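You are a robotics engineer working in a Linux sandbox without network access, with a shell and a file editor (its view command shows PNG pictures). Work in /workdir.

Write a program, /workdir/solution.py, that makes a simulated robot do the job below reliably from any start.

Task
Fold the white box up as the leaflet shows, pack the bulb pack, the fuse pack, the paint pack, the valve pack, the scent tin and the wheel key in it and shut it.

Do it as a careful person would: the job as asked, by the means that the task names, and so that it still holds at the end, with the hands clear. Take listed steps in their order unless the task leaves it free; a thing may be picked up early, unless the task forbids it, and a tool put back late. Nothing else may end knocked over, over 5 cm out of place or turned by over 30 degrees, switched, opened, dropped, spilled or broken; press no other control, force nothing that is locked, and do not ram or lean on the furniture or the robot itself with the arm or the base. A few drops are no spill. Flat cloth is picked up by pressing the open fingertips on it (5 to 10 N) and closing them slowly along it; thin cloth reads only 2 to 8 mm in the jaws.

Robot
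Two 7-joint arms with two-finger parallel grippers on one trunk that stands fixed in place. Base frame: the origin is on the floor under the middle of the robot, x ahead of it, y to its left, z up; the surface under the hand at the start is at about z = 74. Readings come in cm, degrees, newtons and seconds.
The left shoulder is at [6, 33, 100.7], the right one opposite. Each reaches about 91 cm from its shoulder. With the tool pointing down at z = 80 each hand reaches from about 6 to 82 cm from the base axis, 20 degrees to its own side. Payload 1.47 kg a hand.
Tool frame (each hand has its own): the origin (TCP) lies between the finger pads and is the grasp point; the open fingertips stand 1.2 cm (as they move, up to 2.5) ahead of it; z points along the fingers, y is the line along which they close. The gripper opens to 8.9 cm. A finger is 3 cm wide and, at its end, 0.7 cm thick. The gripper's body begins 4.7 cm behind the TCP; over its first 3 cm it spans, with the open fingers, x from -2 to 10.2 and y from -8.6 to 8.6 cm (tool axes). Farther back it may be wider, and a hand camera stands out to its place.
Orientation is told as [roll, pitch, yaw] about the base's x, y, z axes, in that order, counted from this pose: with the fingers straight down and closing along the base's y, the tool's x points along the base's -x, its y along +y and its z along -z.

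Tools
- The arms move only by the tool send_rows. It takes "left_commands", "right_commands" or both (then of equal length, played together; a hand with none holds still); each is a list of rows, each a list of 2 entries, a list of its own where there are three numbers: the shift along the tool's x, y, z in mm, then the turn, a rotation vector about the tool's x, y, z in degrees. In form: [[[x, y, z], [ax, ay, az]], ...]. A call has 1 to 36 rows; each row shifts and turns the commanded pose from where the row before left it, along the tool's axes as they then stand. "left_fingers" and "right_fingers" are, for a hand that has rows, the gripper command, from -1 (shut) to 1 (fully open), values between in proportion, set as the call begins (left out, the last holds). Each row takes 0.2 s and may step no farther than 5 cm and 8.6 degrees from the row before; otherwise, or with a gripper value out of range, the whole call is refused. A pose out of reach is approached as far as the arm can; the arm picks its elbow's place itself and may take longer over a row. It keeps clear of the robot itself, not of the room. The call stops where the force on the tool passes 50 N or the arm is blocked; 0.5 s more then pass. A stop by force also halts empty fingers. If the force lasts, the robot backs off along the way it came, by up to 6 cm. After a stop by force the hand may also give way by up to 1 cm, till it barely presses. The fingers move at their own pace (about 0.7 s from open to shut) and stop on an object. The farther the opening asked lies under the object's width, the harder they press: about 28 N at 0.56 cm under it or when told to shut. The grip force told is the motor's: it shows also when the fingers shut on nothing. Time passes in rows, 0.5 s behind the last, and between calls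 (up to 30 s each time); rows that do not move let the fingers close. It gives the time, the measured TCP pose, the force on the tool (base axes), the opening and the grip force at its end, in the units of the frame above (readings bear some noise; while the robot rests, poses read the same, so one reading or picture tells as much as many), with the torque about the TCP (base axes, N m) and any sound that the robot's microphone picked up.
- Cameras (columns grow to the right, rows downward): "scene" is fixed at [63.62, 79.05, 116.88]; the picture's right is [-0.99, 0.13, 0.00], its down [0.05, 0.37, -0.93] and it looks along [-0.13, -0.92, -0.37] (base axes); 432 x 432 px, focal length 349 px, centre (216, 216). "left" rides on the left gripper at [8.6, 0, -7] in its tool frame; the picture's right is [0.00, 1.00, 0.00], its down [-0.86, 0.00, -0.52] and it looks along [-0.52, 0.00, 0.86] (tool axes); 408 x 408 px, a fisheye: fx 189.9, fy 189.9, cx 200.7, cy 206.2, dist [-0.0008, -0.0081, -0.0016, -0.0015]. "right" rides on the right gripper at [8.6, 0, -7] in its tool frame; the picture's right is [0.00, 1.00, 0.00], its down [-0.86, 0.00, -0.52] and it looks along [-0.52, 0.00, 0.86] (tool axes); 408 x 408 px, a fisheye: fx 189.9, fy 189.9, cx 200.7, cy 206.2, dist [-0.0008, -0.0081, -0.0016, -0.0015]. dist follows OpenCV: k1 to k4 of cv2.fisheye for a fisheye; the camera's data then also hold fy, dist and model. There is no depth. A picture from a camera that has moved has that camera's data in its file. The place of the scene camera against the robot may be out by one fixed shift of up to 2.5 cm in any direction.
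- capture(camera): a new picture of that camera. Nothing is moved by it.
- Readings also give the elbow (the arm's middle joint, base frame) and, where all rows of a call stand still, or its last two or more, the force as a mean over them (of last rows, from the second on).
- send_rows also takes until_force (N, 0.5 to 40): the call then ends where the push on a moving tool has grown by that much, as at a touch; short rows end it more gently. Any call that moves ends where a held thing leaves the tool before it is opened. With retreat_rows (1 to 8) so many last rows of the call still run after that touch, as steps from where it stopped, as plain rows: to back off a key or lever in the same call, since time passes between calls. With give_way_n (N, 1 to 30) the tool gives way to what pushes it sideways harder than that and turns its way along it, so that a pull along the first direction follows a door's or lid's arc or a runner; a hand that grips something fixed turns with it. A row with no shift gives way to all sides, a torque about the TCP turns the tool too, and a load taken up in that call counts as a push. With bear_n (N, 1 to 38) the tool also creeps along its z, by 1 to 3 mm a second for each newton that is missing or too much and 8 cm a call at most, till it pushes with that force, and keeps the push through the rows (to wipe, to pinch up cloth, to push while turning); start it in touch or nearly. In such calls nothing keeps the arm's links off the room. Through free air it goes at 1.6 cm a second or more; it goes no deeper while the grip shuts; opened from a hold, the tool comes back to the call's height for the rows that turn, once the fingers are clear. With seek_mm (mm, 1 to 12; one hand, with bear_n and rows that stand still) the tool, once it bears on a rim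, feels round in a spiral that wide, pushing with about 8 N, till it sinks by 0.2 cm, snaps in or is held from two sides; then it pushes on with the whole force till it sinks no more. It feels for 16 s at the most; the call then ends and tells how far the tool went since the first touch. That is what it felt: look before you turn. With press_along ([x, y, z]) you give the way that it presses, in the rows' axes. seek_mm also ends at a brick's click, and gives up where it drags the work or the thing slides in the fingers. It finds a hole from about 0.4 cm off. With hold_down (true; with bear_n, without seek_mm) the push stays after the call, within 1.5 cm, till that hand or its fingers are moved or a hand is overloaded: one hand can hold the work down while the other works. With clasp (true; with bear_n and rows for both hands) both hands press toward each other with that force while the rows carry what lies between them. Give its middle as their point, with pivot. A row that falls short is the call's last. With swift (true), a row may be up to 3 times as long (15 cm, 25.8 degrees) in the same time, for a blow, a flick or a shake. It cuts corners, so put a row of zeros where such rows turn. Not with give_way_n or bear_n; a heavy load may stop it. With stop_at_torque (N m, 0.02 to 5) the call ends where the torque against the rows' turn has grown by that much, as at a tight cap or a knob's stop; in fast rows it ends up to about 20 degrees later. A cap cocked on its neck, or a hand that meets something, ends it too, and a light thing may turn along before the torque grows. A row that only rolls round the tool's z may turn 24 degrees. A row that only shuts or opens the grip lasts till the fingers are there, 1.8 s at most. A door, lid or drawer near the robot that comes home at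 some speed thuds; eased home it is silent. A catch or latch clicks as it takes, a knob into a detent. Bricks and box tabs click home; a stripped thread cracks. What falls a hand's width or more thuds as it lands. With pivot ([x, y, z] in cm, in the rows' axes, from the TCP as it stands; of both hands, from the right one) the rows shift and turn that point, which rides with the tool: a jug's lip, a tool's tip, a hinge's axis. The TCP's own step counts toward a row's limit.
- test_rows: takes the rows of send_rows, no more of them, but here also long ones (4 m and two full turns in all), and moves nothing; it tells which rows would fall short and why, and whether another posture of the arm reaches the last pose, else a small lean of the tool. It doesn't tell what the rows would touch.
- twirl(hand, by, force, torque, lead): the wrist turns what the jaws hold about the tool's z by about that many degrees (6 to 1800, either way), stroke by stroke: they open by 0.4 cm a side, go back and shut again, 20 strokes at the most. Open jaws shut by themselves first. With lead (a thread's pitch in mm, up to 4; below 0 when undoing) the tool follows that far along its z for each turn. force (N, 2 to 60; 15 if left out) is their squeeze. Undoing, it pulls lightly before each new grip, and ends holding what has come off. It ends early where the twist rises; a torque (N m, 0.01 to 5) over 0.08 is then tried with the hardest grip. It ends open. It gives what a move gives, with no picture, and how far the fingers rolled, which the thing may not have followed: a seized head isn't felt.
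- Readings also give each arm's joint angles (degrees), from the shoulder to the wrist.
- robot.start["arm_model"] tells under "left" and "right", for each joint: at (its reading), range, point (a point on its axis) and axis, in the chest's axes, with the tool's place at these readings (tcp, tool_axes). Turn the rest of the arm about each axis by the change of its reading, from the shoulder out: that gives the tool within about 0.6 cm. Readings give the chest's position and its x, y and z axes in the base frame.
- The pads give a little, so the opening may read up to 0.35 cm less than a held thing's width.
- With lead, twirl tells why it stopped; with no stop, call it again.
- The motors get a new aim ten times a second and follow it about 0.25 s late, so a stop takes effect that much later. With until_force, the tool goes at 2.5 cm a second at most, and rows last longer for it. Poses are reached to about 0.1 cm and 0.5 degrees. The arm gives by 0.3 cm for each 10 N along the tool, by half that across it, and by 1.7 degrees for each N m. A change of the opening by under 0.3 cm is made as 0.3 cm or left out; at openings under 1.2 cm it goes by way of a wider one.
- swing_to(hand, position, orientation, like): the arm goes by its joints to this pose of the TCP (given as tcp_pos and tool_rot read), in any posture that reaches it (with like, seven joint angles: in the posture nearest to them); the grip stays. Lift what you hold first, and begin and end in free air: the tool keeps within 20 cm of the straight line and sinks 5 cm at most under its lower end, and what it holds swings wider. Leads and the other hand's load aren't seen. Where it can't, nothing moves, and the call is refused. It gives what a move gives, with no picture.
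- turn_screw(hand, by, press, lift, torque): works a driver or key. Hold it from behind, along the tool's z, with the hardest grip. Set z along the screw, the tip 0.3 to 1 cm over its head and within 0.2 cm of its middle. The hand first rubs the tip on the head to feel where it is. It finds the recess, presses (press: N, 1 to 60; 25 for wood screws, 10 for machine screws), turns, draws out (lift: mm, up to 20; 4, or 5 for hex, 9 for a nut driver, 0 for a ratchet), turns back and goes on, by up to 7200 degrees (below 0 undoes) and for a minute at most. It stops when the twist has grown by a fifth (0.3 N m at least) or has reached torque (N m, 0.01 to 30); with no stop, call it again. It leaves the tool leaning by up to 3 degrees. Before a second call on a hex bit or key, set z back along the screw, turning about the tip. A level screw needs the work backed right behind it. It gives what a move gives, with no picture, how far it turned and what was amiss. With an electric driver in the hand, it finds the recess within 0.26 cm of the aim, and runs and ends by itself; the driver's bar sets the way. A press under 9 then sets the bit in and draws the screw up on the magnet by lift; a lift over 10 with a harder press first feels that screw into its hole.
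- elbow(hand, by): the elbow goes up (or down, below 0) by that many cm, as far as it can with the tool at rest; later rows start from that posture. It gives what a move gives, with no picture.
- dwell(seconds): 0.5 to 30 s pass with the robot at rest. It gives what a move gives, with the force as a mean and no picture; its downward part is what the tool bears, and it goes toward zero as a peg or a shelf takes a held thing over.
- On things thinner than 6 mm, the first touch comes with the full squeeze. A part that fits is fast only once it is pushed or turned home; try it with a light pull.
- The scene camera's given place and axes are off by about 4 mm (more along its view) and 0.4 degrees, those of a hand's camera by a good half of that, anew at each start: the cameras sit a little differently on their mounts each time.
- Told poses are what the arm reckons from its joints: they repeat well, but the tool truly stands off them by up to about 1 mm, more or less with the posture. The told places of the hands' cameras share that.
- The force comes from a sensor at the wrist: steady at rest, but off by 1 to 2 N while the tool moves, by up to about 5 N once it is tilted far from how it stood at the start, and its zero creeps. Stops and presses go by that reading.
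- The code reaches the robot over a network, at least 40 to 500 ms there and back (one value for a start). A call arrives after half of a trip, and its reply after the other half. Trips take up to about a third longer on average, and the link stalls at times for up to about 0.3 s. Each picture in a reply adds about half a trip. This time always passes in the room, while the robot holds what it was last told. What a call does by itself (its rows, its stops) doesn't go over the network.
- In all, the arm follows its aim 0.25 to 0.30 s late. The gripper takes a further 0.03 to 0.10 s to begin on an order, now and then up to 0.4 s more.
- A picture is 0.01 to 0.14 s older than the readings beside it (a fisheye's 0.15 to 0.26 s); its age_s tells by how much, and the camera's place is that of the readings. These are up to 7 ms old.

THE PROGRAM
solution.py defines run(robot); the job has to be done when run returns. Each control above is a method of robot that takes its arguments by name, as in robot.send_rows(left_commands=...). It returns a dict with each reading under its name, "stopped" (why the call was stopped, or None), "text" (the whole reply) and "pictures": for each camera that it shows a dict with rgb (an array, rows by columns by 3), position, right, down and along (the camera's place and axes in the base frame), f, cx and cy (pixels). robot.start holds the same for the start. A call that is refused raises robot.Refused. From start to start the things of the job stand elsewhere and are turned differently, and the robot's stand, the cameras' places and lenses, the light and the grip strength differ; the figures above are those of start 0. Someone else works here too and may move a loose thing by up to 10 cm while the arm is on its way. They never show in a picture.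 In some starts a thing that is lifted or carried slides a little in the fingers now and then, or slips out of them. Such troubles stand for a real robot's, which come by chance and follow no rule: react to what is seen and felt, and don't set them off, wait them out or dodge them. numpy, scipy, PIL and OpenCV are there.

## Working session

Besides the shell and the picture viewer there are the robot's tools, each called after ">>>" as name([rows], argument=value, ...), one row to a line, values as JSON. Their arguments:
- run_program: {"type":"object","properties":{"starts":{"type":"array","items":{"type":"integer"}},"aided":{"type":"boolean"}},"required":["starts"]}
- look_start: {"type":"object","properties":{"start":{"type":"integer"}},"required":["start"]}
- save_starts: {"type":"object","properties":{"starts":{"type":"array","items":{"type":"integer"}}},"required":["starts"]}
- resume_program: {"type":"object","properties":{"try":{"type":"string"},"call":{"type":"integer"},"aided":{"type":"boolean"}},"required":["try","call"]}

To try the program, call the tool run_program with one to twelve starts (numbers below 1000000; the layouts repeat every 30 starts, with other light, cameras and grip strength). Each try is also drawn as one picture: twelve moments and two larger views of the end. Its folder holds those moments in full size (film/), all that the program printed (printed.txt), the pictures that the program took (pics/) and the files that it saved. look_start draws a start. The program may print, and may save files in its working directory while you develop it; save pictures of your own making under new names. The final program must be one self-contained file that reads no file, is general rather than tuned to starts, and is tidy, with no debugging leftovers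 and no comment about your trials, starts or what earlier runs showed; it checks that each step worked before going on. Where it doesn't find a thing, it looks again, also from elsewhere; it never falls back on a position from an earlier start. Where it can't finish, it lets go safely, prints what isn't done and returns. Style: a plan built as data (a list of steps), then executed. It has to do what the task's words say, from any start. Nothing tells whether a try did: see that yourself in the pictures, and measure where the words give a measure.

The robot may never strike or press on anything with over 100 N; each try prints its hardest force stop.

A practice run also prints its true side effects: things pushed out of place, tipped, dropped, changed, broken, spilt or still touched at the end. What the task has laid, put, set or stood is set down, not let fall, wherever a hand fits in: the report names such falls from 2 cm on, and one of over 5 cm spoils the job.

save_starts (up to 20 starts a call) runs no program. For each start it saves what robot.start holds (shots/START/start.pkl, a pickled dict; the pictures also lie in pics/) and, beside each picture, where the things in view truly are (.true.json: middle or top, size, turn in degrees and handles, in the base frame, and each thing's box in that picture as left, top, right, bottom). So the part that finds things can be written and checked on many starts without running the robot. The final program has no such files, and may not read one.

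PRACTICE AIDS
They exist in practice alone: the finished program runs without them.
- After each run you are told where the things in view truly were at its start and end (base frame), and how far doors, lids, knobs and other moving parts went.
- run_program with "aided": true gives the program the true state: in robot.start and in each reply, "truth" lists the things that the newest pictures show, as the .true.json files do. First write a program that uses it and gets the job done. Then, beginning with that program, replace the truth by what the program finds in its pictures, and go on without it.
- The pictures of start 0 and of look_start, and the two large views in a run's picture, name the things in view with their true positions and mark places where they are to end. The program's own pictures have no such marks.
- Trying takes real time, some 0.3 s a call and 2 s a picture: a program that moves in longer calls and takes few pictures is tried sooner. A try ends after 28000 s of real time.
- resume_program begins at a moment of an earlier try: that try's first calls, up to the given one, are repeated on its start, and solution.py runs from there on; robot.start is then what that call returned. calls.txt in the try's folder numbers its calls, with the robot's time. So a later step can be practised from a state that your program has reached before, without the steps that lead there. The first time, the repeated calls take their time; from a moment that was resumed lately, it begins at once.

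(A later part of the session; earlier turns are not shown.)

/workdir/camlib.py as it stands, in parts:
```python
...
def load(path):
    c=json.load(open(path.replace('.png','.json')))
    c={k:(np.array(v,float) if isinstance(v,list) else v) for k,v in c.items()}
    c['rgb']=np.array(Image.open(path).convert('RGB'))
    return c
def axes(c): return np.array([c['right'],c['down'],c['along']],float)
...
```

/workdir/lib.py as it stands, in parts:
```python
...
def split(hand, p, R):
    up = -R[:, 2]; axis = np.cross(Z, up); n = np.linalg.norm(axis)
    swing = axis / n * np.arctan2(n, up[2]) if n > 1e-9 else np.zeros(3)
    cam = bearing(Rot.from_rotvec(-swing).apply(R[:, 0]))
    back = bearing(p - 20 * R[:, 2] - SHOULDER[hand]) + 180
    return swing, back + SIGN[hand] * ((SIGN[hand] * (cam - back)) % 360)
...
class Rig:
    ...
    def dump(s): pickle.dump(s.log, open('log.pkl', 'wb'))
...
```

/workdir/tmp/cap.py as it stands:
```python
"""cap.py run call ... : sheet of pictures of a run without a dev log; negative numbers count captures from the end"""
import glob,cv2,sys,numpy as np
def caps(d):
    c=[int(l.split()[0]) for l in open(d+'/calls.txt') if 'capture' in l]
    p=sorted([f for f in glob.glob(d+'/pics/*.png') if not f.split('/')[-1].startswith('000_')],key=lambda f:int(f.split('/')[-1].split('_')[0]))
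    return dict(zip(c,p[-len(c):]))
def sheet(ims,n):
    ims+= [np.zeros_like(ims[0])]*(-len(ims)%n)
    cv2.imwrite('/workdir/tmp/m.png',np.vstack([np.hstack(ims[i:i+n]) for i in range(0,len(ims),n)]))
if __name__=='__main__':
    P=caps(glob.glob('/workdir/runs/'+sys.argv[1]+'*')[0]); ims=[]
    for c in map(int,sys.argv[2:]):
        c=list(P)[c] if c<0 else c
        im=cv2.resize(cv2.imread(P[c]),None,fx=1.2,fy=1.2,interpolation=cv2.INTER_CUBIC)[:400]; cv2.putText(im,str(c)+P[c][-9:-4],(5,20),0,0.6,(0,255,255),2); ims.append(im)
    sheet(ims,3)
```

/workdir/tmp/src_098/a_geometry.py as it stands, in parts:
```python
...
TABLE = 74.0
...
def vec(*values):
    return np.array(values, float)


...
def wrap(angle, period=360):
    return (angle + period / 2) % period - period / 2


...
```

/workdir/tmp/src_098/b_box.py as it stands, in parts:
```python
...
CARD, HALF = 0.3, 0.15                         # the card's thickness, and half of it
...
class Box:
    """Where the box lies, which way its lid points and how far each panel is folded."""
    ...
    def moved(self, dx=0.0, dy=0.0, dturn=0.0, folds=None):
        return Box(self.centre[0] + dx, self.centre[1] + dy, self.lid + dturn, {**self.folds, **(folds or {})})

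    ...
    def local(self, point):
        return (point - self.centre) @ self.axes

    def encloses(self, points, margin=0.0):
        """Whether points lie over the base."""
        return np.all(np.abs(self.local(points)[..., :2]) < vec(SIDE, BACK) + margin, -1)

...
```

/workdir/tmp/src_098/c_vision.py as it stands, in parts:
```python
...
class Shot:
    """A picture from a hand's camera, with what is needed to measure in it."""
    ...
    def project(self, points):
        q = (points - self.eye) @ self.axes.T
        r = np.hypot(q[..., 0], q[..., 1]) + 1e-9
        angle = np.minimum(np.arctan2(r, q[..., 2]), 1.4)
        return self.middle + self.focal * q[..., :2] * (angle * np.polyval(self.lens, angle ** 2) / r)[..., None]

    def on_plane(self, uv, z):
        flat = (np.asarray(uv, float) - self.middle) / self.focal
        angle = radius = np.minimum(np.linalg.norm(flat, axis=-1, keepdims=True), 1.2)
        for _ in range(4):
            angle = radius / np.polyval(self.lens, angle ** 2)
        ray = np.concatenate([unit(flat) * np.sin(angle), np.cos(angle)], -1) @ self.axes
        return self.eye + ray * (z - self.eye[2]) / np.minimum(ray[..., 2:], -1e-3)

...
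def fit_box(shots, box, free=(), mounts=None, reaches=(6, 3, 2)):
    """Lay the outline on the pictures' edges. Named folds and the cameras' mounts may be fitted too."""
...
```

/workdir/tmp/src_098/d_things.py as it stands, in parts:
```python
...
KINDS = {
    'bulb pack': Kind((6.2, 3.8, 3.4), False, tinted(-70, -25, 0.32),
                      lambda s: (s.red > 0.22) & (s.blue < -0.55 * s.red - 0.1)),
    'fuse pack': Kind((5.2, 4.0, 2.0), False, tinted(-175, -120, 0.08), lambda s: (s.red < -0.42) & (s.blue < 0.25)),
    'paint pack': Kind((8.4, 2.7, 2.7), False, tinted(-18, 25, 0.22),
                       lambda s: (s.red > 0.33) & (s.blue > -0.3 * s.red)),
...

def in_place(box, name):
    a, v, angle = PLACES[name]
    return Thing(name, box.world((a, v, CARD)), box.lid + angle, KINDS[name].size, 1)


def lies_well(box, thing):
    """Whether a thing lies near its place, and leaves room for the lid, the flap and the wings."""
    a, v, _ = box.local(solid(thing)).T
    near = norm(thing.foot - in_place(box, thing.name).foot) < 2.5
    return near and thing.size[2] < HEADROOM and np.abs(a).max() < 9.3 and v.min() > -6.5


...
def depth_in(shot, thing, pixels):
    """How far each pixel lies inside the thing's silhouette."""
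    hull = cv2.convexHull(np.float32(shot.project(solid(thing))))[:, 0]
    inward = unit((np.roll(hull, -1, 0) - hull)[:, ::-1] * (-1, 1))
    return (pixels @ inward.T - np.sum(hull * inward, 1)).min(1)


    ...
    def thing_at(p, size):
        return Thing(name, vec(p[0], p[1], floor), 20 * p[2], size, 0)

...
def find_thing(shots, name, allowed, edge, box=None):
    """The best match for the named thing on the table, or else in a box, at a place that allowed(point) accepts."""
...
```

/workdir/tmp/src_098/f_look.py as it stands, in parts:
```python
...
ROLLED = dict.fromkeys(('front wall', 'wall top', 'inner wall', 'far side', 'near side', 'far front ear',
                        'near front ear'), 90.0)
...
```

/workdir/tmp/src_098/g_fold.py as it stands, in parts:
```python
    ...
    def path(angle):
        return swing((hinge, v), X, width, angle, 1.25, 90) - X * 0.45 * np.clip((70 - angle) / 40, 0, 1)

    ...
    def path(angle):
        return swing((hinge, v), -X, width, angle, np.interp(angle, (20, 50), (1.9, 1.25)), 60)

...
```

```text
truly, at the end (base frame, cm): white box inside top [43.0, -8.8, 74.3], turned 0.0 degrees; white box wall top middle [42.9, -16.9, 79.0], turned to 88.7 degrees (shut 90.0, open 0.0); white box front wall middle [42.9, -17.2, 76.6], turned to 89.4 degrees (shut 90.0, open 0.0); white box inner wall middle [42.9, -16.5, 76.6], turned to 90.5 degrees (shut 90.0, open 0.0); white box lid flap middle [42.9, -16.0, 76.4], turned to 84.9 degrees (shut 90.0, open 0.0); white box lid middle [43.0, -8.3, 78.7], turned to 94.7 degrees (shut 90.0, open 0.0); white box right lid wing middle [52.6, -8.6, 76.8], turned to 91.8 degrees (shut 90.0, open 0.0); white box right side middle [53.1, -9.1, 76.6], turned to 89.6 degrees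 (shut 90.0, open 0.0); white box left side middle [32.8, -8.9, 76.6], turned to 89.6 degrees (shut 90.0, open 0.0); white box back wall middle [43.0, -0.7, 76.6], turned to 87.5 degrees (shut 90.0, open 0.0)
truly, parts that move: white box left front ear turns from 90 (shut) to 0 (open) degrees: -0 at the start, -16.4 to 135.6 on the way, 89.6 at the end; white box wall top turns from 90 (shut) to 0 (open) degrees: -0 at the start, -0 to 98.6 on the way, 88.7 at the end; white box front wall turns from 90 (shut) to 0 (open) degrees: -0 at the start, -0 to 90.6 on the way, 89.4 at the end; white box inner wall turns from 90 (shut) to 0 (open) degrees: -0 at the start, -0 to 108.8 on the way, 90.5 at the end; white box left side turns from 90 (shut) to 0 (open) degrees: 0 at the start, 0 to 141.8 on the way, 89.6 at the end; white box right lid wing turns from 90 (shut) to 0 (open) degrees: 0 at the start, 0 to 154.1 on the way, 91.8 at the end; white box right front ear turns from 90 (shut) to 0 (open) degrees: -0 at the start, -4.7 to 140.3 on the way, 89.6 at the end; white box lid turns from 90 (shut) to 0 (open) degrees: -0 at the start, -1.4 to 94.7 on the way, 94.7 at the end
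The box is folded, packed and shut.

start 170: the program ran to its end; ended at 1197 s after 521 calls; force stops 0; side effects: none; picture: runs/098_start170/film.png
truly, at the start (base frame, cm): white box middle [55.2, 11.7, 74.1], turned 166.0 degrees; bulb pack middle [75.0, -25.7, 75.7], turned -14.0 degrees; white box inside top [55.1, 11.5, 74.3], turned 166.0 degrees; fuse pack middle [57.4, -32.2, 75.0], turned -117.0 degrees; paint pack middle [71.1, -14.0, 75.3], turned -140.0 degrees; valve pack middle [54.5, 45.8, 75.1], turned 66.0 degrees; scent tin middle [71.7, 43.5, 75.3], turned 128.0 degrees; wheel key middle [69.4, 33.8, 75.8], turned -59.0 degrees
truly, at the end (base frame, cm): white box inside top [47.7, 8.8, 74.3], turned 180.0 degrees; white box wall top middle [47.7, 16.8, 79.0], turned to 89.3 degrees (shut 90.0, open 0.0); white box front wall middle [47.7, 17.2, 76.6], turned to 89.4 degrees (shut 90.0, open 0.0); white box inner wall middle [47.7, 16.4, 76.6], turned to 89.9 degrees (shut 90.0, open 0.0); white box lid flap middle [47.7, 16.0, 76.3], turned to 84.7 degrees (shut 90.0, open 0.0); white box lid middle [47.7, 8.3, 78.6], turned to 94.9 degrees (shut 90.0, open 0.0); white box right side middle [37.5, 9.0, 76.6], turned to 89.6 degrees (shut 90.0, open 0.0); white box left lid wing middle [57.4, 8.5, 76.8], turned to 91.4 degrees (shut 90.0, open 0.0); white box left side middle [57.9, 8.9, 76.6], turned to 89.6 degrees (shut 90.0, open 0.0); white box back wall middle [47.7, 0.7, 76.6], turned to 87.5 degrees (shut 90.0, open 0.0)
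truly, parts that move: white box right front ear turns from 90 (shut) to 0 (open) degrees: -0 at the start, -6.8 to 139.1 on the way, 89.6 at the end; white box right side turns from 90 (shut) to 0 (open) degrees: 0 at the start, 0 to 137.8 on the way, 89.6 at the end; white box front wall turns from 90 (shut) to 0 (open) degrees: -0 at the start, -0 to 91.2 on the way, 89.4 at the end; white box wall top turns from 90 (shut) to 0 (open) degrees: -0 at the start, -0 to 98.6 on the way, 89.3 at the end; white box inner wall turns from 90 (shut) to 0 (open) degrees: 0 at the start, 0 to 108.9 on the way, 89.9 at the end; white box right back ear turns from 90 (shut) to 0 (open) degrees: 0 at the start, -6.8 to 148.3 on the way, 89.5 at the end; white box back wall turns from 90 (shut) to 0 (open) degrees: -0 at the start, -1.8 to 90.5 on the way, 87.5 at the end; white box left front ear turns from 90 (shut) to 0 (open) degrees: -0 at the start, -10.2 to 135.7 on the way, 89.6 at the end
The box is folded, packed and shut.
```

```bash
cd /workdir && md5sum solution.py tmp/final_098.py && cat tmp/packed.py && python tmp/packed.py 098
```

```text
542a305d7f2e923edd42f01e202b1a8c  solution.py
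542a305d7f2e923edd42f01e202b1a8c  tmp/final_098.py
import sys,json; sys.path.insert(0,'/workdir/tmp')
from cap import *
ims=[]
for d in sorted(glob.glob('/workdir/runs/'+sys.argv[1]+'*')):
    P=caps(d)
    c=[k for k,f in P.items() if abs(json.load(open(f[:-3]+'json'))['position'][2]-98)<0.6 and abs(json.load(open(f[:-3]+'json'))['position'][1])<14]
    T={int(l.split()[0]):float(l.split()[1]) for l in open(d+'/calls.txt')}
    c=[k for k in c if T[k]<T[c[-1]]-40][-1]
    im=cv2.resize(cv2.imread(P[c])[10:250,70:330],None,fx=1.4,fy=1.4,interpolation=cv2.INTER_CUBIC); cv2.putText(im,d.split('start')[1]+' c%d'%c,(5,20),0,0.6,(0,255,255),2); ims.append(im)
sheet(ims,4)
```

View /workdir/tmp/m.png

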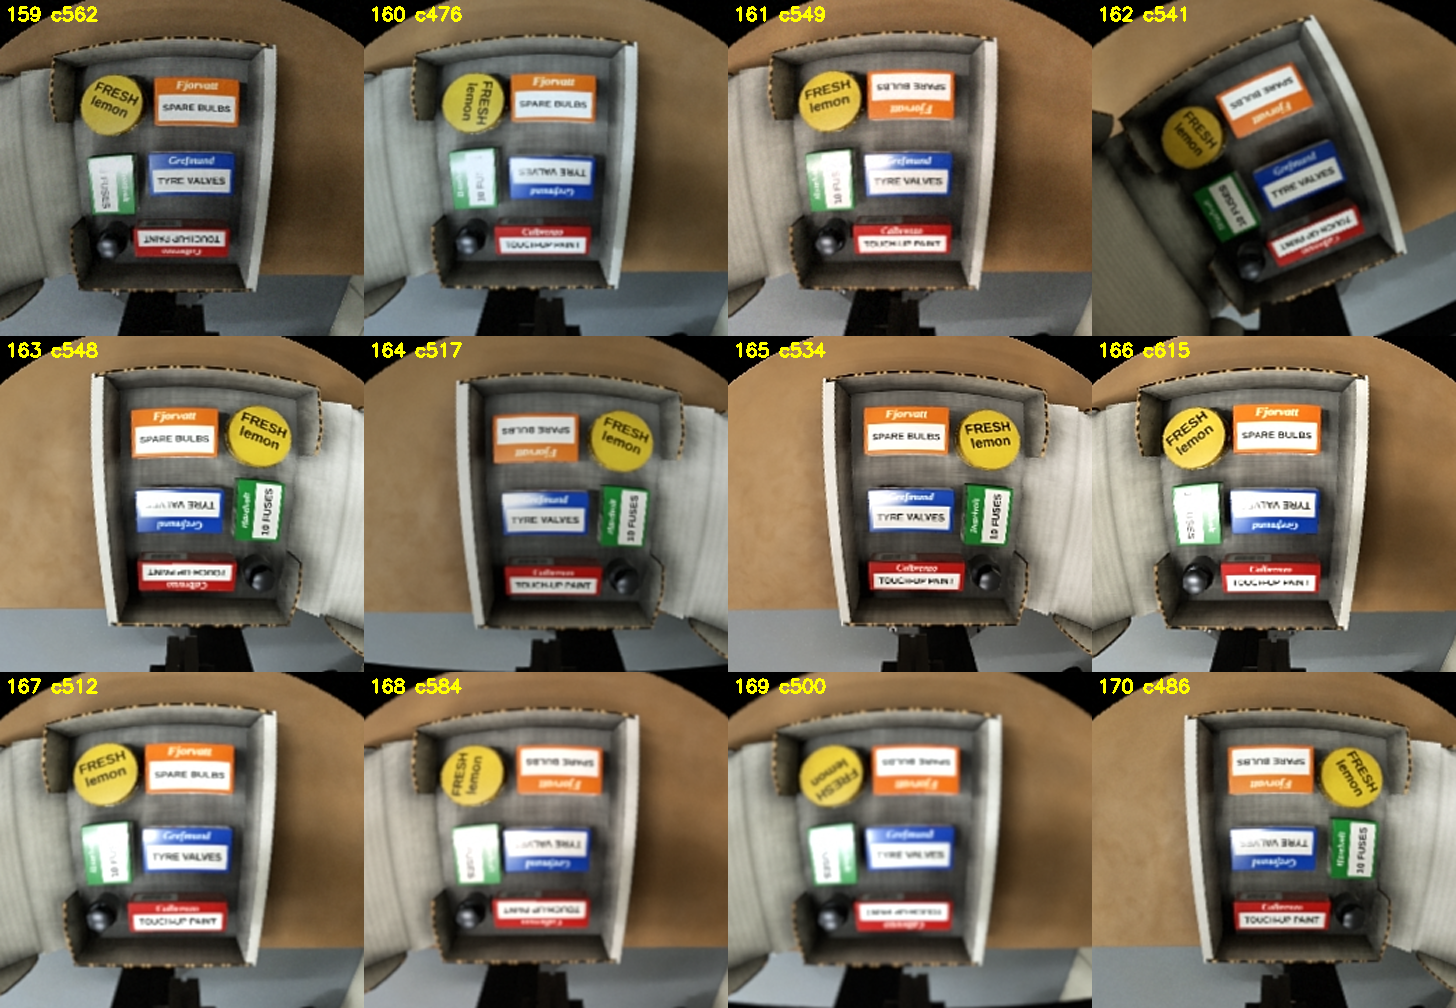

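```bash
cd /workdir && python - <<'E'
import sys,json; sys.path.insert(0,'tmp')
from cap import *
ims=[]
for d in sorted(glob.glob('runs/098*')):
    P=caps(d); f=list(P.values())[-2]
    im=cv2.imread(f)[0:260,50:350].copy(); cv2.putText(im,d.split('start')[1],(5,20),0,0.6,(0,255,255),2); ims.append(im)
sheet(ims,4); cv2.imwrite('tmp/ends.png',cv2.imread('tmp/m.png'))
d=glob.glob('runs/098_start168')[0]; P=caps(d); ims=[]
for k,f in P.items():
    p=json.load(open(f[:-3]+'json'))['position']
    if k>440 and abs(p[2]-98)<0.6 and abs(p[1])<14:
        im=cv2.imread(f)[0:240,60:340].copy(); cv2.putText(im,'c%d'%k,(5,20),0,0.6,(0,255,255),2); ims.append(im)
sheet(ims,5)
E
cat runs/098_*/printed.txt | sort | uniq -c
```

```text
     12 The box is folded, packed and shut.
      2 While trying to make room for the folding: a thing slipped out of the fingers.
      1 While trying to make room for the folding: the bulb pack is not in the grip.
      1 While trying to make room for the folding: the valve pack is not in the grip.
      2 While trying to pack the bulb pack: the fingers met something at the bulb pack.
      1 While trying to pack the fuse pack: the fuse pack is not in the grip.
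      1 While trying to pack the scent tin: a thing slipped out of the fingers.
      1 While trying to pack the scent tin: the fingers met something at the scent tin.
      3 While trying to pack the valve pack: a thing slipped out of the fingers.
```

View /workdir/tmp/ends.png

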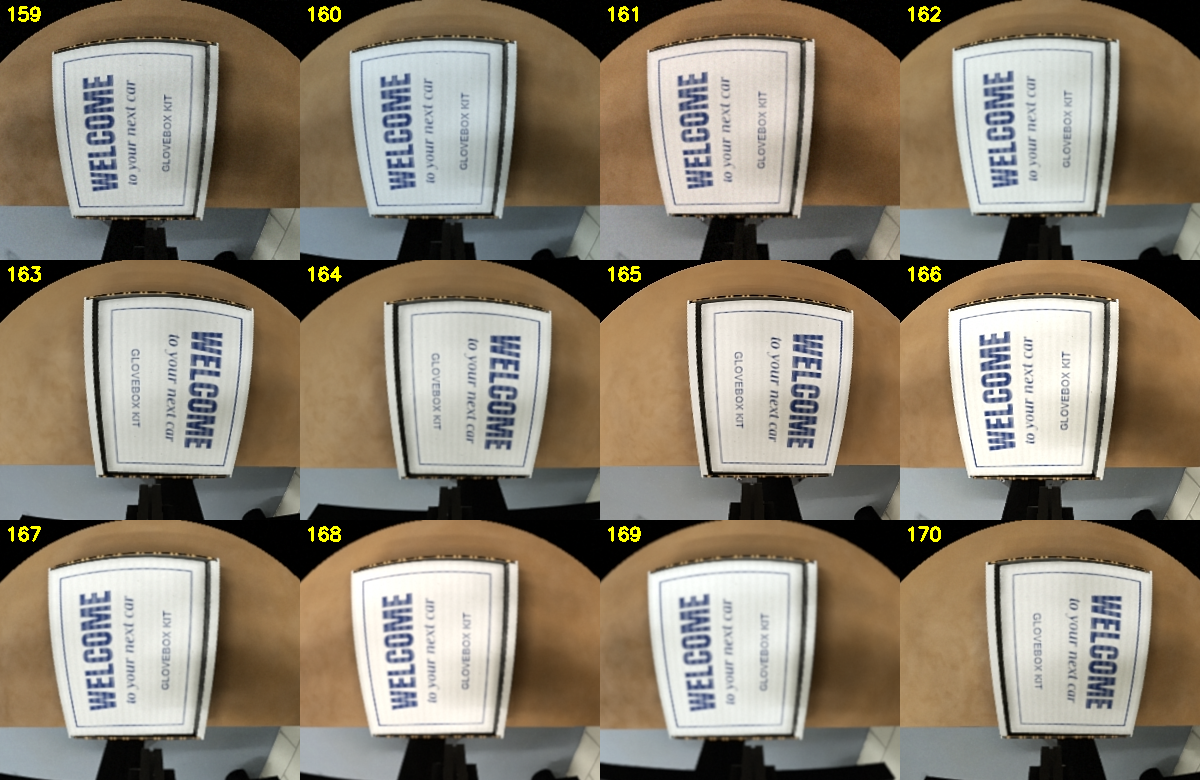

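View /workdir/tmp/m.png

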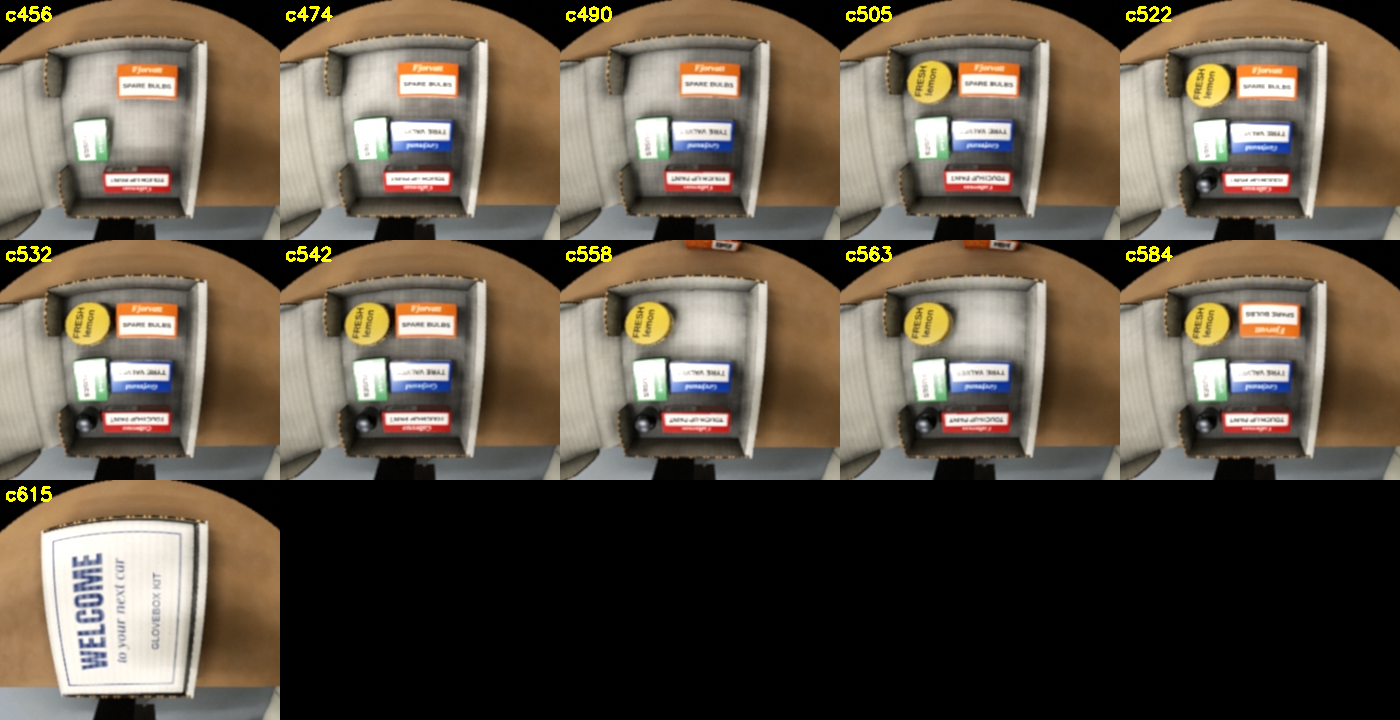

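```bash
cd /workdir && cat > tmp/refit.py <<'E'
import sys,json,glob; sys.path.insert(0,'/workdir/tmp')
from cap import caps
exec(''.join(open(f).read() for f in sorted(glob.glob('/workdir/src/*.py'))))
np.set_printoptions(precision=2,suppress=True,linewidth=200)
def load(f,gap=0):
    j=json.load(open(f[:-3]+'json')); j['rgb']=cv2.imread(f)[...,::-1]
    return Shot('left' if 'left' in f else 'right',j,gap,np.zeros(6))
def show(box,t): return None if t is None else (box.local(t.foot)[:2],round(wrap(t.yaw-box.lid,180)),t.size,round(t.merit,2),lies_well(box,t))
if __name__=='__main__':
    P=caps('/workdir/runs/098_start168')
    box=Box(47.9,-9.05,90,{**ROLLED,'back wall':42,'far back ear':88,'near back ear':88,'flap':57,'far wing':90,'near wing':88})
    for c in (505,522,532,542,584):
        S=[load(P[c]),load(P[c+1])]
        b=fit_box(S,box,reaches=(4,2,2))
        t=find_thing([s for s in S if b.encloses(s.eye,-1.5)],'bulb pack',b.encloses,36.5,b)
        print(c,b.centre,round(b.lid,1),show(b,t))
E
python tmp/refit.py; grep -n "def encloses" -A6 src/b_box.py; sed -n 518,560p runs/098_start168/calls.txt | tr '\n' ';'
```

```text
98:    def encloses(self, points, margin=0.0):
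99-        """Whether points lie over the base."""
100-        return np.all(np.abs(self.local(points)[..., :2]) < vec(SIDE, BACK) + margin, -1)
101-
102-    def at(self, point, rot, spot):
103-        """The hand's pose that puts a spot of the tool on a point; point and rot are in box axes."""
104-        return self.world(vec(*point) - rot @ vec(*spot)), self.axes @ rot @ np.diag([1.0, self.side, 1.0])
518 1173.7 s send_rows;519 1175.4 s send_rows;520 1176.8 s send_rows;521 1181.9 s send_rows;522 1182.0 s capture;523 1182.2 s capture;524 1188.2 s send_rows;525 1191.5 s send_rows;526 1191.6 s capture;527 1194.3 s send_rows;528 1197.4 s send_rows;529 1198.2 s send_rows;530 1200.1 s send_rows;531 1204.0 s send_rows;532 1204.1 s capture;533 1204.2 s capture;534 1209.2 s send_rows;535 1213.3 s send_rows;536 1213.4 s capture;537 1216.0 s send_rows;538 1219.0 s send_rows;539 1219.8 s send_rows;540 1221.7 s send_rows;541 1225.2 s send_rows;542 1225.2 s capture;543 1225.4 s capture;544 1230.5 s send_rows;545 1234.6 s send_rows;546 1234.7 s capture;547 1239.6 s send_rows;548 1242.9 s send_rows;549 1243.8 s send_rows;550 1245.8 s send_rows;551 1247.1 s send_rows;552 1250.0 s send_rows;553 1250.8 s send_rows;554 1252.5 s send_rows;555 1254.2 s send_rows;556 1255.8 s send_rows;557 1259.3 s send_rows;558 1259.4 s capture;559 1259.6 s capture;560 1261.1 s send_rows;Traceback (most recent call last):
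  File "/workdir/tmp/refit.py", line 14, in <module>
    b=fit_box(S,box,reaches=(4,2,2))
  File "<string>", line 350, in fit_box
  File "<string>", line 316, in edge_matches
  File "<string>", line 290, in outline_in
  File "<string>", line 186, in frames
KeyError: 'base'
```

```bash
cd /workdir && sed -i "s/box=Box(47.9,-9.05,90,{\*\*ROLLED/box=Box(47.9,-9.05,90).moved(folds={**ROLLED/" tmp/refit.py && python tmp/refit.py
```

```text
505 [47.77 -9.19 74.  ] 90.2 (array([ 5.61, -2.46]), 1, (6.2, 3.8, 3.4), np.float64(0.95), np.True_)
522 [47.77 -9.19 74.  ] 90.2 (array([ 5.56, -2.54]), 1, (6.2, 3.8, 3.4), np.float64(0.94), np.True_)
532 [47.76 -9.18 74.  ] 90.2 (array([ 5.61, -2.46]), 0, (6.2, 3.8, 3.4), np.float64(0.94), np.True_)
542 [47.85 -9.16 74.  ] 90.3 (array([ 5.59, -2.49]), 0, (6.2, 3.8, 3.4), np.float64(0.95), np.True_)
584 [47.87 -9.18 74.  ] 90.4 (array([ 5.74, -2.87]), -1, (6.2, 3.8, 3.4), np.float64(1.0), np.True_)
```

```bash
cd /workdir && python - <<'E'
import sys; sys.path.insert(0,'tmp')
from refit import *
P=caps('/workdir/runs/098_start168')
for c,f in P.items():
    if c>350:
        j=json.load(open(f[:-3]+'json')); p=vec(*j['position'])
        if abs(p[2]-98)<0.6 and abs(p[1])<14: print(c,f[-9:-4],p,'-> box',p[:2]-vec(3,-2))
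box=Box(47.9,-9.05,90).moved(folds={**ROLLED,'back wall':42,'far back ear':88,'near back ear':88,'flap':57,'far wing':90,'near wing':88})
for c in (526,536,546):
    s=load(P[c],6); print(c,s.eye,box.local(s.eye),s.axes[2],show(box,find_thing([s],'bulb pack',box.encloses,36.5,box)))
for dv in (-1.5,-1,-.5,0,.5,1,1.5):
  for m in (0,):
    b=box.moved(0,dv); s=load(P[522]); print(dv,show(b,find_thing([s],'bulb pack',b.encloses,36.5,b)))
E
python tmp/cap.py 098_start168 522 526 536 546 558 584
```

```text
360 right [ 50.68 -10.96  98.09] -> box [47.68 -8.96]
375 right [ 50.76 -11.05  97.96] -> box [47.76 -9.05]
390 right [ 50.71 -11.04  97.99] -> box [47.71 -9.04]
415 right [ 50.59 -11.01  98.02] -> box [47.59 -9.01]
418 right [ 50.59 -11.04  98.02] -> box [47.59 -9.04]
439 right [ 50.71 -11.14  98.04] -> box [47.71 -9.14]
456 right [ 50.81 -11.    98.02] -> box [47.81 -9.  ]
474 right [ 50.67 -10.95  98.  ] -> box [47.67 -8.95]
490 right [ 50.66 -10.87  98.07] -> box [47.66 -8.87]
505 right [ 50.61 -10.9   98.06] -> box [47.61 -8.9 ]
522 right [ 50.89 -11.07  98.14] -> box [47.89 -9.07]
532 right [ 50.73 -11.08  98.03] -> box [47.73 -9.08]
542 right [ 50.74 -11.12  98.02] -> box [47.74 -9.12]
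558 right [ 50.8  -11.02  98.03] -> box [47.8  -9.02]
563 right [ 50.86 -11.07  98.01] -> box [47.86 -9.07]
584 right [ 50.76 -11.03  98.08] -> box [47.76 -9.03]
615 right [ 50.88 -11.06  98.  ] -> box [47.88 -9.06]
526 [ 54.19 -10.85 104.43] [ 6.29 -1.8  30.43] [-0.25  0.46 -0.85] (array([ 5.62, -2.4 ]), 9, (6.2, 3.8, 3.4), np.float64(0.91), np.True_)
536 [ 53.39 -11.29 104.37] [ 5.49 -2.24 30.37] [-0.    0.52 -0.86] (array([ 5.93, -2.11]), 20, (6.2, 3.8, 3.4), np.float64(0.9), np.True_)
546 [ 53.43 -11.47 104.25] [ 5.53 -2.42 30.25] [-0.    0.53 -0.85] (array([ 5.82, -2.05]), 16, (6.2, 3.8, 3.4), np.float64(0.91), np.True_)
-1.5 (array([ 5.46, -1.09]), 0, (6.2, 3.8, 3.4), np.float64(0.95), np.True_)
-1 (array([ 5.46, -1.59]), 0, (6.2, 3.8, 3.4), np.float64(0.95), np.True_)
-0.5 (array([ 5.44, -2.17]), 1, (6.2, 3.8, 3.4), np.float64(0.94), np.True_)
0 (array([ 5.46, -2.58]), 0, (6.2, 3.8, 3.4), np.float64(0.95), np.True_)
0.5 (array([ 5.46, -3.08]), 0, (6.2, 3.8, 3.4), np.float64(0.95), np.True_)
1 (array([ 5.45, -3.6 ]), 1, (6.2, 3.8, 3.4), np.float64(0.95), np.False_)
1.5 (array([ 5.47, -4.08]), 0, (6.2, 3.8, 3.4), np.float64(0.95), np.False_)
```

View /workdir/tmp/m.png

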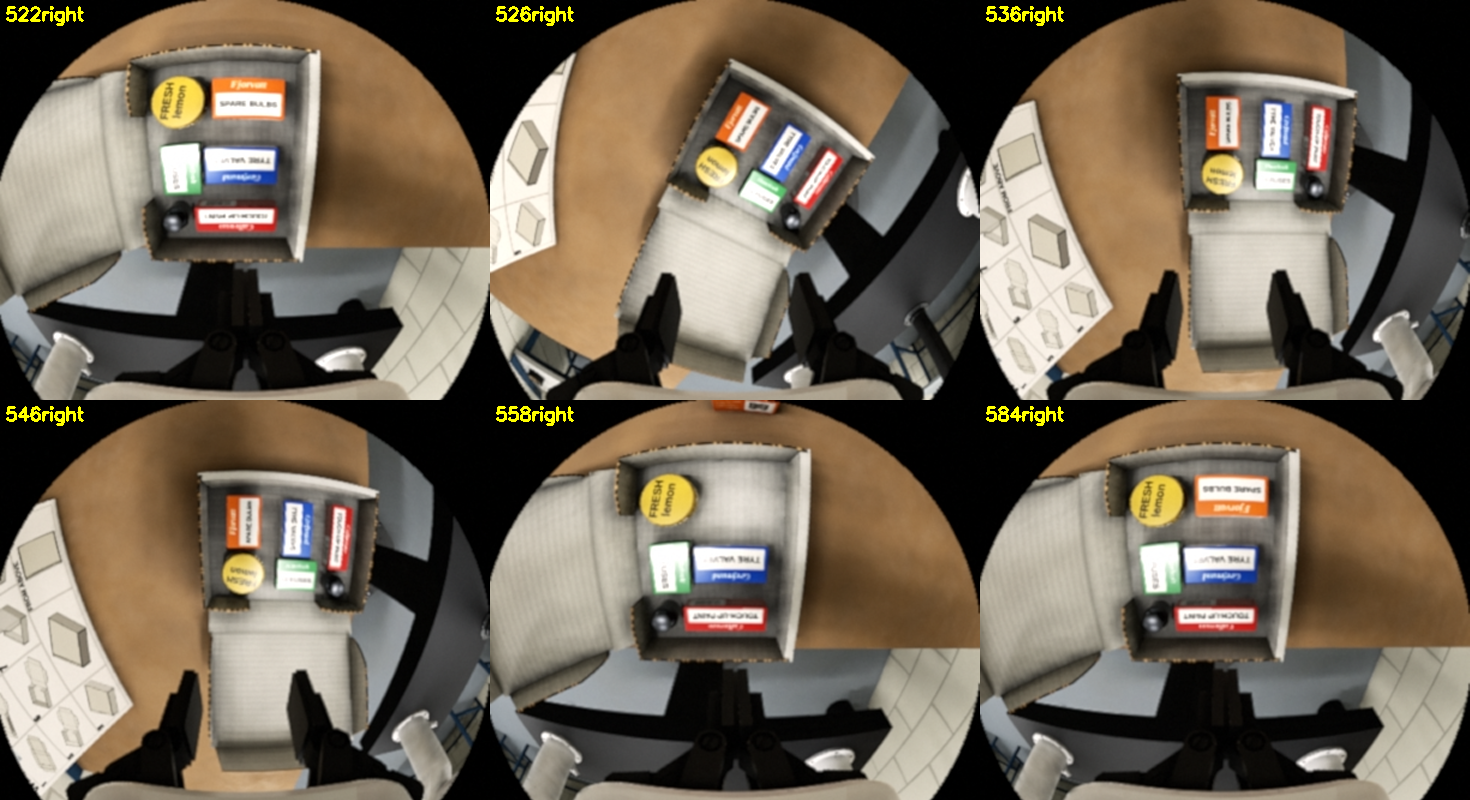

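```bash
cd /workdir && nproc && cat > tmp/yawtest.py <<'E'
import sys,json,glob,os; os.environ['OMP_NUM_THREADS']='1'; os.environ['OPENBLAS_NUM_THREADS']='1'
sys.path.insert(0,'/workdir/tmp')
from cap import caps
SRC=''.join(open(f).read() for f in sorted(glob.glob('/workdir/src/*.py')))
import numpy as np, cv2
cv2.setNumThreads(1)
def variant(subs):
    s=SRC
    for a,b in subs: assert a in s,a; s=s.replace(a,b)
    g={'__name__':'v'}; exec(s,g); return g
def cases():
    out=[]
    for d in sorted(glob.glob('/workdir/runs/09[58]_*')):
        if '095_start158' in d: continue
        P=caps(d); T={int(l.split()[0]):float(l.split()[1]) for l in open(d+'/calls.txt')}
        J={k:json.load(open(f[:-3]+'json')) for k,f in P.items()}
        c=[k for k in P if abs(J[k]['position'][2]-98)<0.6 and abs(J[k]['position'][1])<14]
        c=[k for k in c if T[k]<T[c[-1]]-40]
        out+=[(P[c[-1]],'final',seed) for seed in range(2)]
    d='/workdir/runs/098_start168'; P=caps(d)
    out+=[(P[c],'final',s) for c in (522,532,542) for s in range(2)]+[(P[c],'close',s) for c in (526,536,546) for s in range(3)]
    return out
def one(arg):
    (f,kind,seed),key=arg; g=G[key]
    j=json.load(open(f[:-3]+'json')); j['rgb']=cv2.imread(f)[...,::-1]; r=np.random.default_rng(seed)
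    s=g['Shot']('x',j,6 if kind=='close' else 0,np.r_[r.normal(0,.1,3),r.normal(0,.2,3)])
    p=j['position']; side=1 if p[1]<0 else -1
    box=g['Box'](47.8,-9.05,90) if kind=='close' else g['Box'](p[0]-3,p[1]+2*side,90*side)
    box=box.moved(folds=g['ROLLED']); out=[]
    for n in list(g['KINDS'])[:4]:
        t=g['find_thing']([s],n,box.encloses,0,box); q=g['in_place'](box,n)
        out.append((n,kind,None) if t is None else (n,kind,abs(g['wrap'](t.yaw-q.yaw,180)),g['norm'](t.foot-q.foot),t.size==q.size,bool(g['lies_well'](box,t)),t.merit))
    return out
def test(V):
    global G; G={k:variant(v) for k,v in V.items()}
    from multiprocessing import Pool
    C=cases()
    with Pool(os.cpu_count()) as pool:
        for k in V:
            R=sum(pool.map(one,[(c,k) for c in C]),[])
            for kind in ('final','close'):
                for n in list(G[k]['KINDS'])[:4]:
                    r=[x for x in R if x[:2]==(n,kind)]; ok=np.array([x[2:] for x in r if x[2] is not None],float)
                    if len(ok): print(k,kind,n[:5],'n',len(r),'lost',len(r)-len(ok),'yaw %.1f/%.0f pos %.2f/%.2f'%(ok[:,0].mean(),ok[:,0].max(),ok[:,1].mean(),ok[:,1].max()),'stance',int((1-ok[:,2]).sum()),'amiss',int((1-ok[:,3]).sum()),'merit %.2f'%ok[:,4].min())
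E
cat > tmp/y1.py <<'E'
from yawtest import *
a="np.clip(depth_in(shot, thing_at(p, size), pixels) / 3 + 0.7, 0, 1)"
test({'old':[], 'soft':[(a,"np.clip(depth_in(shot, thing_at(p, size), pixels) / (3, 7)[boxed] + (0.7, 0.5)[boxed], 0, 1)")]})
E
cd tmp && time python y1.py
```

```text
2
old final bulb  n 52 lost 0 yaw 3.1/30 pos 0.44/1.67 stance 0 amiss 4 merit 0.86
old final fuse  n 52 lost 0 yaw 37.5/90 pos 0.72/1.45 stance 0 amiss 0 merit 0.91
old final paint n 52 lost 0 yaw 1.6/3 pos 0.24/0.54 stance 0 amiss 0 merit 0.96
old final valve n 52 lost 0 yaw 0.8/2 pos 0.32/0.78 stance 0 amiss 0 merit 0.92
old close bulb  n 9 lost 0 yaw 15.8/22 pos 0.58/0.84 stance 0 amiss 0 merit 0.90
old close fuse  n 9 lost 0 yaw 22.8/68 pos 0.78/1.32 stance 0 amiss 0 merit 0.93
old close paint n 9 lost 0 yaw 1.8/2 pos 0.31/0.52 stance 0 amiss 0 merit 0.99
old close valve n 9 lost 0 yaw 0.7/1 pos 0.37/0.59 stance 0 amiss 0 merit 1.00
soft final bulb  n 52 lost 0 yaw 1.2/3 pos 0.45/1.02 stance 0 amiss 0 merit 0.84
soft final fuse  n 52 lost 0 yaw 34.8/90 pos 0.73/1.54 stance 0 amiss 0 merit 0.91
soft final paint n 52 lost 0 yaw 3.3/5 pos 0.25/0.59 stance 0 amiss 0 merit 0.96
soft final valve n 52 lost 0 yaw 2.1/5 pos 0.35/0.83 stance 0 amiss 1 merit 0.92
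soft close bulb  n 9 lost 0 yaw 17.9/22 pos 0.86/1.00 stance 0 amiss 2 merit 0.90
soft close fuse  n 9 lost 0 yaw 1.1/3 pos 0.73/0.87 stance 0 amiss 0 merit 0.97
soft close paint n 9 lost 0 yaw 2.3/3 pos 0.35/0.55 stance 0 amiss 0 merit 0.99
soft close valve n 9 lost 0 yaw 0.6/1 pos 0.35/0.55 stance 0 amiss 0 merit 1.00
real	1m17.783s
user	2m21.344s
sys	0m2.530s
```

```bash
cd /workdir && python - <<'E'
import sys; sys.path.insert(0,'tmp')
from refit import *
from cap import sheet
box=Box(47.8,-9.05,90).moved(folds=ROLLED); ims=[]
for run,c in (('098_start168',522),('098_start168',536),('098_start169',500),('098_start160',476)):
    f=caps('/workdir/runs/'+run)[c]; s=load(f,6 if c==536 else 0)
    if c!=536: box=Box(s.eye[0]-3,s.eye[1]+2,90).moved(folds=ROLLED)
    grid=np.moveaxis(np.indices(s.usable.shape)[::-1],0,-1); inside=(s.usable>0)&box.encloses(s.on_plane(grid,TABLE+3),-0.7)
    T=[t-np.median(t[inside]) for t in (s.red,s.blue,s.bright)]
    im=cv2.imread(f); m=np.zeros_like(im)
    m[inside&(T[2]>0.3)]=110
    for n,col in zip(KINDS,((0,140,255),(0,255,0),(0,0,255),(255,0,0))): m[inside&KINDS[n].on_card(*T)]=col
    im,m=[cv2.resize(x[30:230,110:290],None,fx=2,fy=2,interpolation=cv2.INTER_NEAREST) for x in (im,m)]
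    ims.append(np.vstack([im,m]))
sheet(ims,4)
E
```

```text
(no output)
```

View /workdir/tmp/m.png

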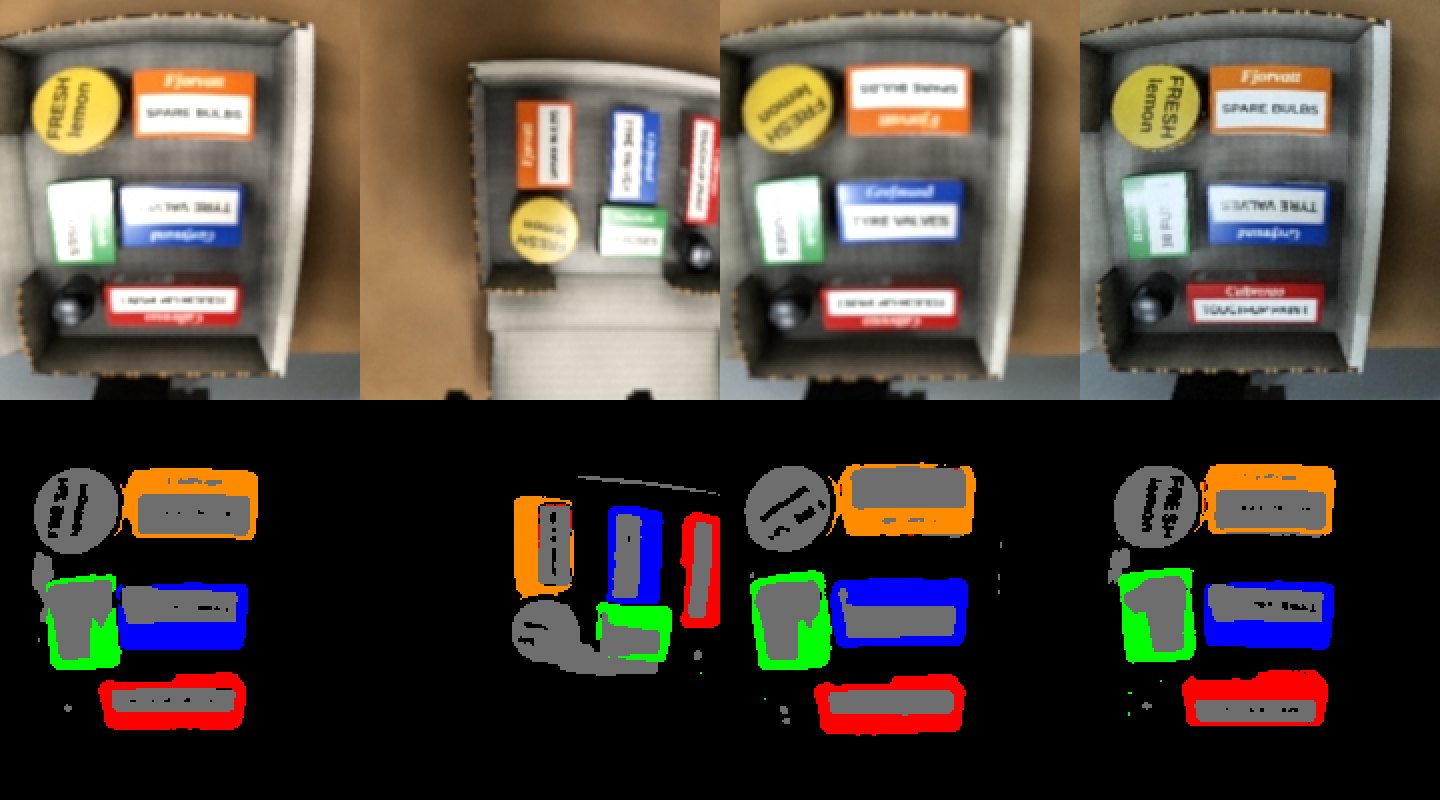

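```bash
cd /workdir && cat > tmp/y2.py <<'E'
from yawtest import *
imp=("from scipy.ndimage import map_coordinates","from scipy.ndimage import binary_fill_holes, map_coordinates")
pre="    pixels, own, bright = np.argwhere(near)"
fill=[imp,(pre,"    framed = binary_fill_holes(cv2.morphologyEx(np.uint8(own), cv2.MORPH_CLOSE, np.ones((5, 5), np.uint8)))[near]\n"+pre),
 ("evidence, clear = own - (0.3","evidence, clear = framed - (0.3")]
hull=[(pre,"    framed = cv2.fillPoly(np.zeros(own.shape, np.uint8), [cv2.convexHull(np.int32(blob))], 1)[near]\n"+pre),
 ("evidence, clear = own - (0.3","evidence, clear = (own if KINDS[name].round else np.maximum(own, 0.7 * framed)) - (0.3"),
 ("own, known, seed, boxed):","own, known, blob, boxed):"),("    floor = TABLE + boxed * CARD\n","    floor, seed = TABLE + boxed * CARD, blob.mean(0)\n"),("known, pixels.mean(0), box is","known, pixels, box is")]
a="np.clip(depth_in(shot, thing_at(p, size), pixels) / 3 + 0.7, 0, 1)"
mid=[(a,"np.clip(depth_in(shot, thing_at(p, size), pixels) / (3, 4)[boxed] + (0.7, 0.5)[boxed], 0, 1)")]
test({'fill':fill,'hull':hull,'hullmid':hull+mid})
E
cd tmp && time python y2.py
```

```text
fill final bulb  n 52 lost 0 yaw 0.4/2 pos 0.38/0.78 stance 0 amiss 0 merit 0.86
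fill final fuse  n 52 lost 0 yaw 10.7/87 pos 0.50/1.45 stance 0 amiss 0 merit 0.91
fill final paint n 52 lost 0 yaw 1.7/3 pos 0.24/0.55 stance 0 amiss 0 merit 0.96
fill final valve n 52 lost 0 yaw 0.8/2 pos 0.33/0.78 stance 0 amiss 0 merit 0.92
fill close bulb  n 9 lost 0 yaw 15.6/22 pos 0.59/0.85 stance 0 amiss 0 merit 0.90
fill close fuse  n 9 lost 0 yaw 21.9/66 pos 0.77/1.29 stance 0 amiss 0 merit 0.92
fill close paint n 9 lost 0 yaw 1.8/2 pos 0.31/0.52 stance 0 amiss 0 merit 0.99
fill close valve n 9 lost 0 yaw 0.5/1 pos 0.37/0.59 stance 0 amiss 0 merit 1.00
hull final bulb  n 52 lost 0 yaw 0.5/1 pos 0.35/0.76 stance 0 amiss 0 merit 0.91
hull final fuse  n 52 lost 0 yaw 1.0/3 pos 0.41/0.74 stance 0 amiss 0 merit 0.91
hull final paint n 52 lost 0 yaw 1.4/3 pos 0.24/0.55 stance 0 amiss 0 merit 0.97
hull final valve n 52 lost 0 yaw 0.7/2 pos 0.32/0.78 stance 0 amiss 0 merit 0.95
hull close bulb  n 9 lost 0 yaw 0.5/1 pos 0.21/0.33 stance 0 amiss 0 merit 0.91
hull close fuse  n 9 lost 0 yaw 0.2/0 pos 0.53/0.62 stance 0 amiss 0 merit 1.00
hull close paint n 9 lost 0 yaw 1.5/2 pos 0.30/0.49 stance 0 amiss 0 merit 0.99
hull close valve n 9 lost 0 yaw 0.2/0 pos 0.37/0.59 stance 0 amiss 0 merit 1.00
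hullmid final bulb  n 52 lost 0 yaw 0.6/2 pos 0.36/0.75 stance 0 amiss 0 merit 0.84
hullmid final fuse  n 52 lost 0 yaw 2.8/86 pos 0.42/1.30 stance 0 amiss 0 merit 0.91
hullmid final paint n 52 lost 0 yaw 1.7/3 pos 0.24/0.54 stance 0 amiss 0 merit 0.96
hullmid final valve n 52 lost 0 yaw 0.9/3 pos 0.32/0.78 stance 0 amiss 0 merit 0.94
hullmid close bulb  n 9 lost 0 yaw 0.8/5 pos 0.24/0.40 stance 0 amiss 0 merit 0.87
hullmid close fuse  n 9 lost 0 yaw 0.3/0 pos 0.55/0.65 stance 0 amiss 0 merit 1.00
hullmid close paint n 9 lost 0 yaw 1.6/2 pos 0.30/0.49 stance 0 amiss 0 merit 0.99
hullmid close valve n 9 lost 0 yaw 0.3/0 pos 0.36/0.59 stance 0 amiss 0 merit 1.00
real	1m50.476s
user	3m23.123s
sys	0m3.673s
```

```bash
cd /workdir && cat > tmp/y3.py <<'E'
from yawtest import *
import pickle
pre="    pixels, own, bright = np.argwhere(near)"
hull=[(pre,"    framed = cv2.fillPoly(np.zeros(own.shape, np.uint8), [cv2.convexHull(np.int32(blob))], 1)[near]\n"+pre),
 ("evidence, clear = own - (0.3","evidence, clear = (own if KINDS[name].round else np.maximum(own, 0.7 * framed)) - (0.3"),
 ("own, known, seed, boxed):","own, known, blob, boxed):"),("    floor = TABLE + boxed * CARD\n","    floor, seed = TABLE + boxed * CARD, blob.mean(0)\n"),("known, pixels.mean(0), box is","known, pixels, box is")]
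G={'old':variant([]),'new':variant(hull)}
C=[]
for f in sorted(glob.glob('/workdir/runs/*/dev.pkl')):
    d=f[:-8]; n=int(d.split('/')[-1][:3])
    if n<55: continue
    try: L=pickle.load(open(f,'rb'))['looks']; P=list(caps(d).values())
    except Exception as e: continue
    log=open(d+'/log.txt').read().split('\n'); cs=[int(l.split()[0]) for l in log if ' capture ' in l]
    if len(cs)>len(P): continue
    P=dict(zip(cs,P[-len(cs):])); seen={}
    for l in L:
        if 'pack' in l['what']:
            seen[l['step']]=seen.get(l['step'],0)+1
    for l in L:
        if 'pack' in l['what'] and seen[l['step']]>1: C.append((P[l['caps'][0]],l['after'],l['mounts'][l['hands'][0]]))
print(len(C))
def job(c):
    f,b,m=c; out=[]
    j=json.load(open(f[:-3]+'json')); j['rgb']=cv2.imread(f)[...,::-1]
    for n in list(G['old']['KINDS'])[:4]:
        r={}
        for k,g in G.items():
            s=g['Shot']('x',j,0,m); box=g['Box'](*b)
            t=g['find_thing']([s],n,box.encloses,0,box) if box.encloses(s.eye,-1.5) else None
            r[k]=None if t is None else (bool(g['lies_well'](box,t)),t.size,cv2.convexHull(np.float32(s.project(g['solid'](t)))))
        if (r['old'] is None)!=(r['new'] is None) or (r['old'] and not (r['old'][0] and r['new'][0])): out.append((f,n,r))
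    return out
from multiprocessing import Pool
with Pool(2) as p: R=sum(p.map(job,C),[])
pickle.dump(R,open('y3.pkl','wb')); print(len(R))
E
cd tmp && time timeout 560 python y3.py
```

```text
261
76
real	3m59.156s
user	7m23.870s
sys	0m8.578s
```

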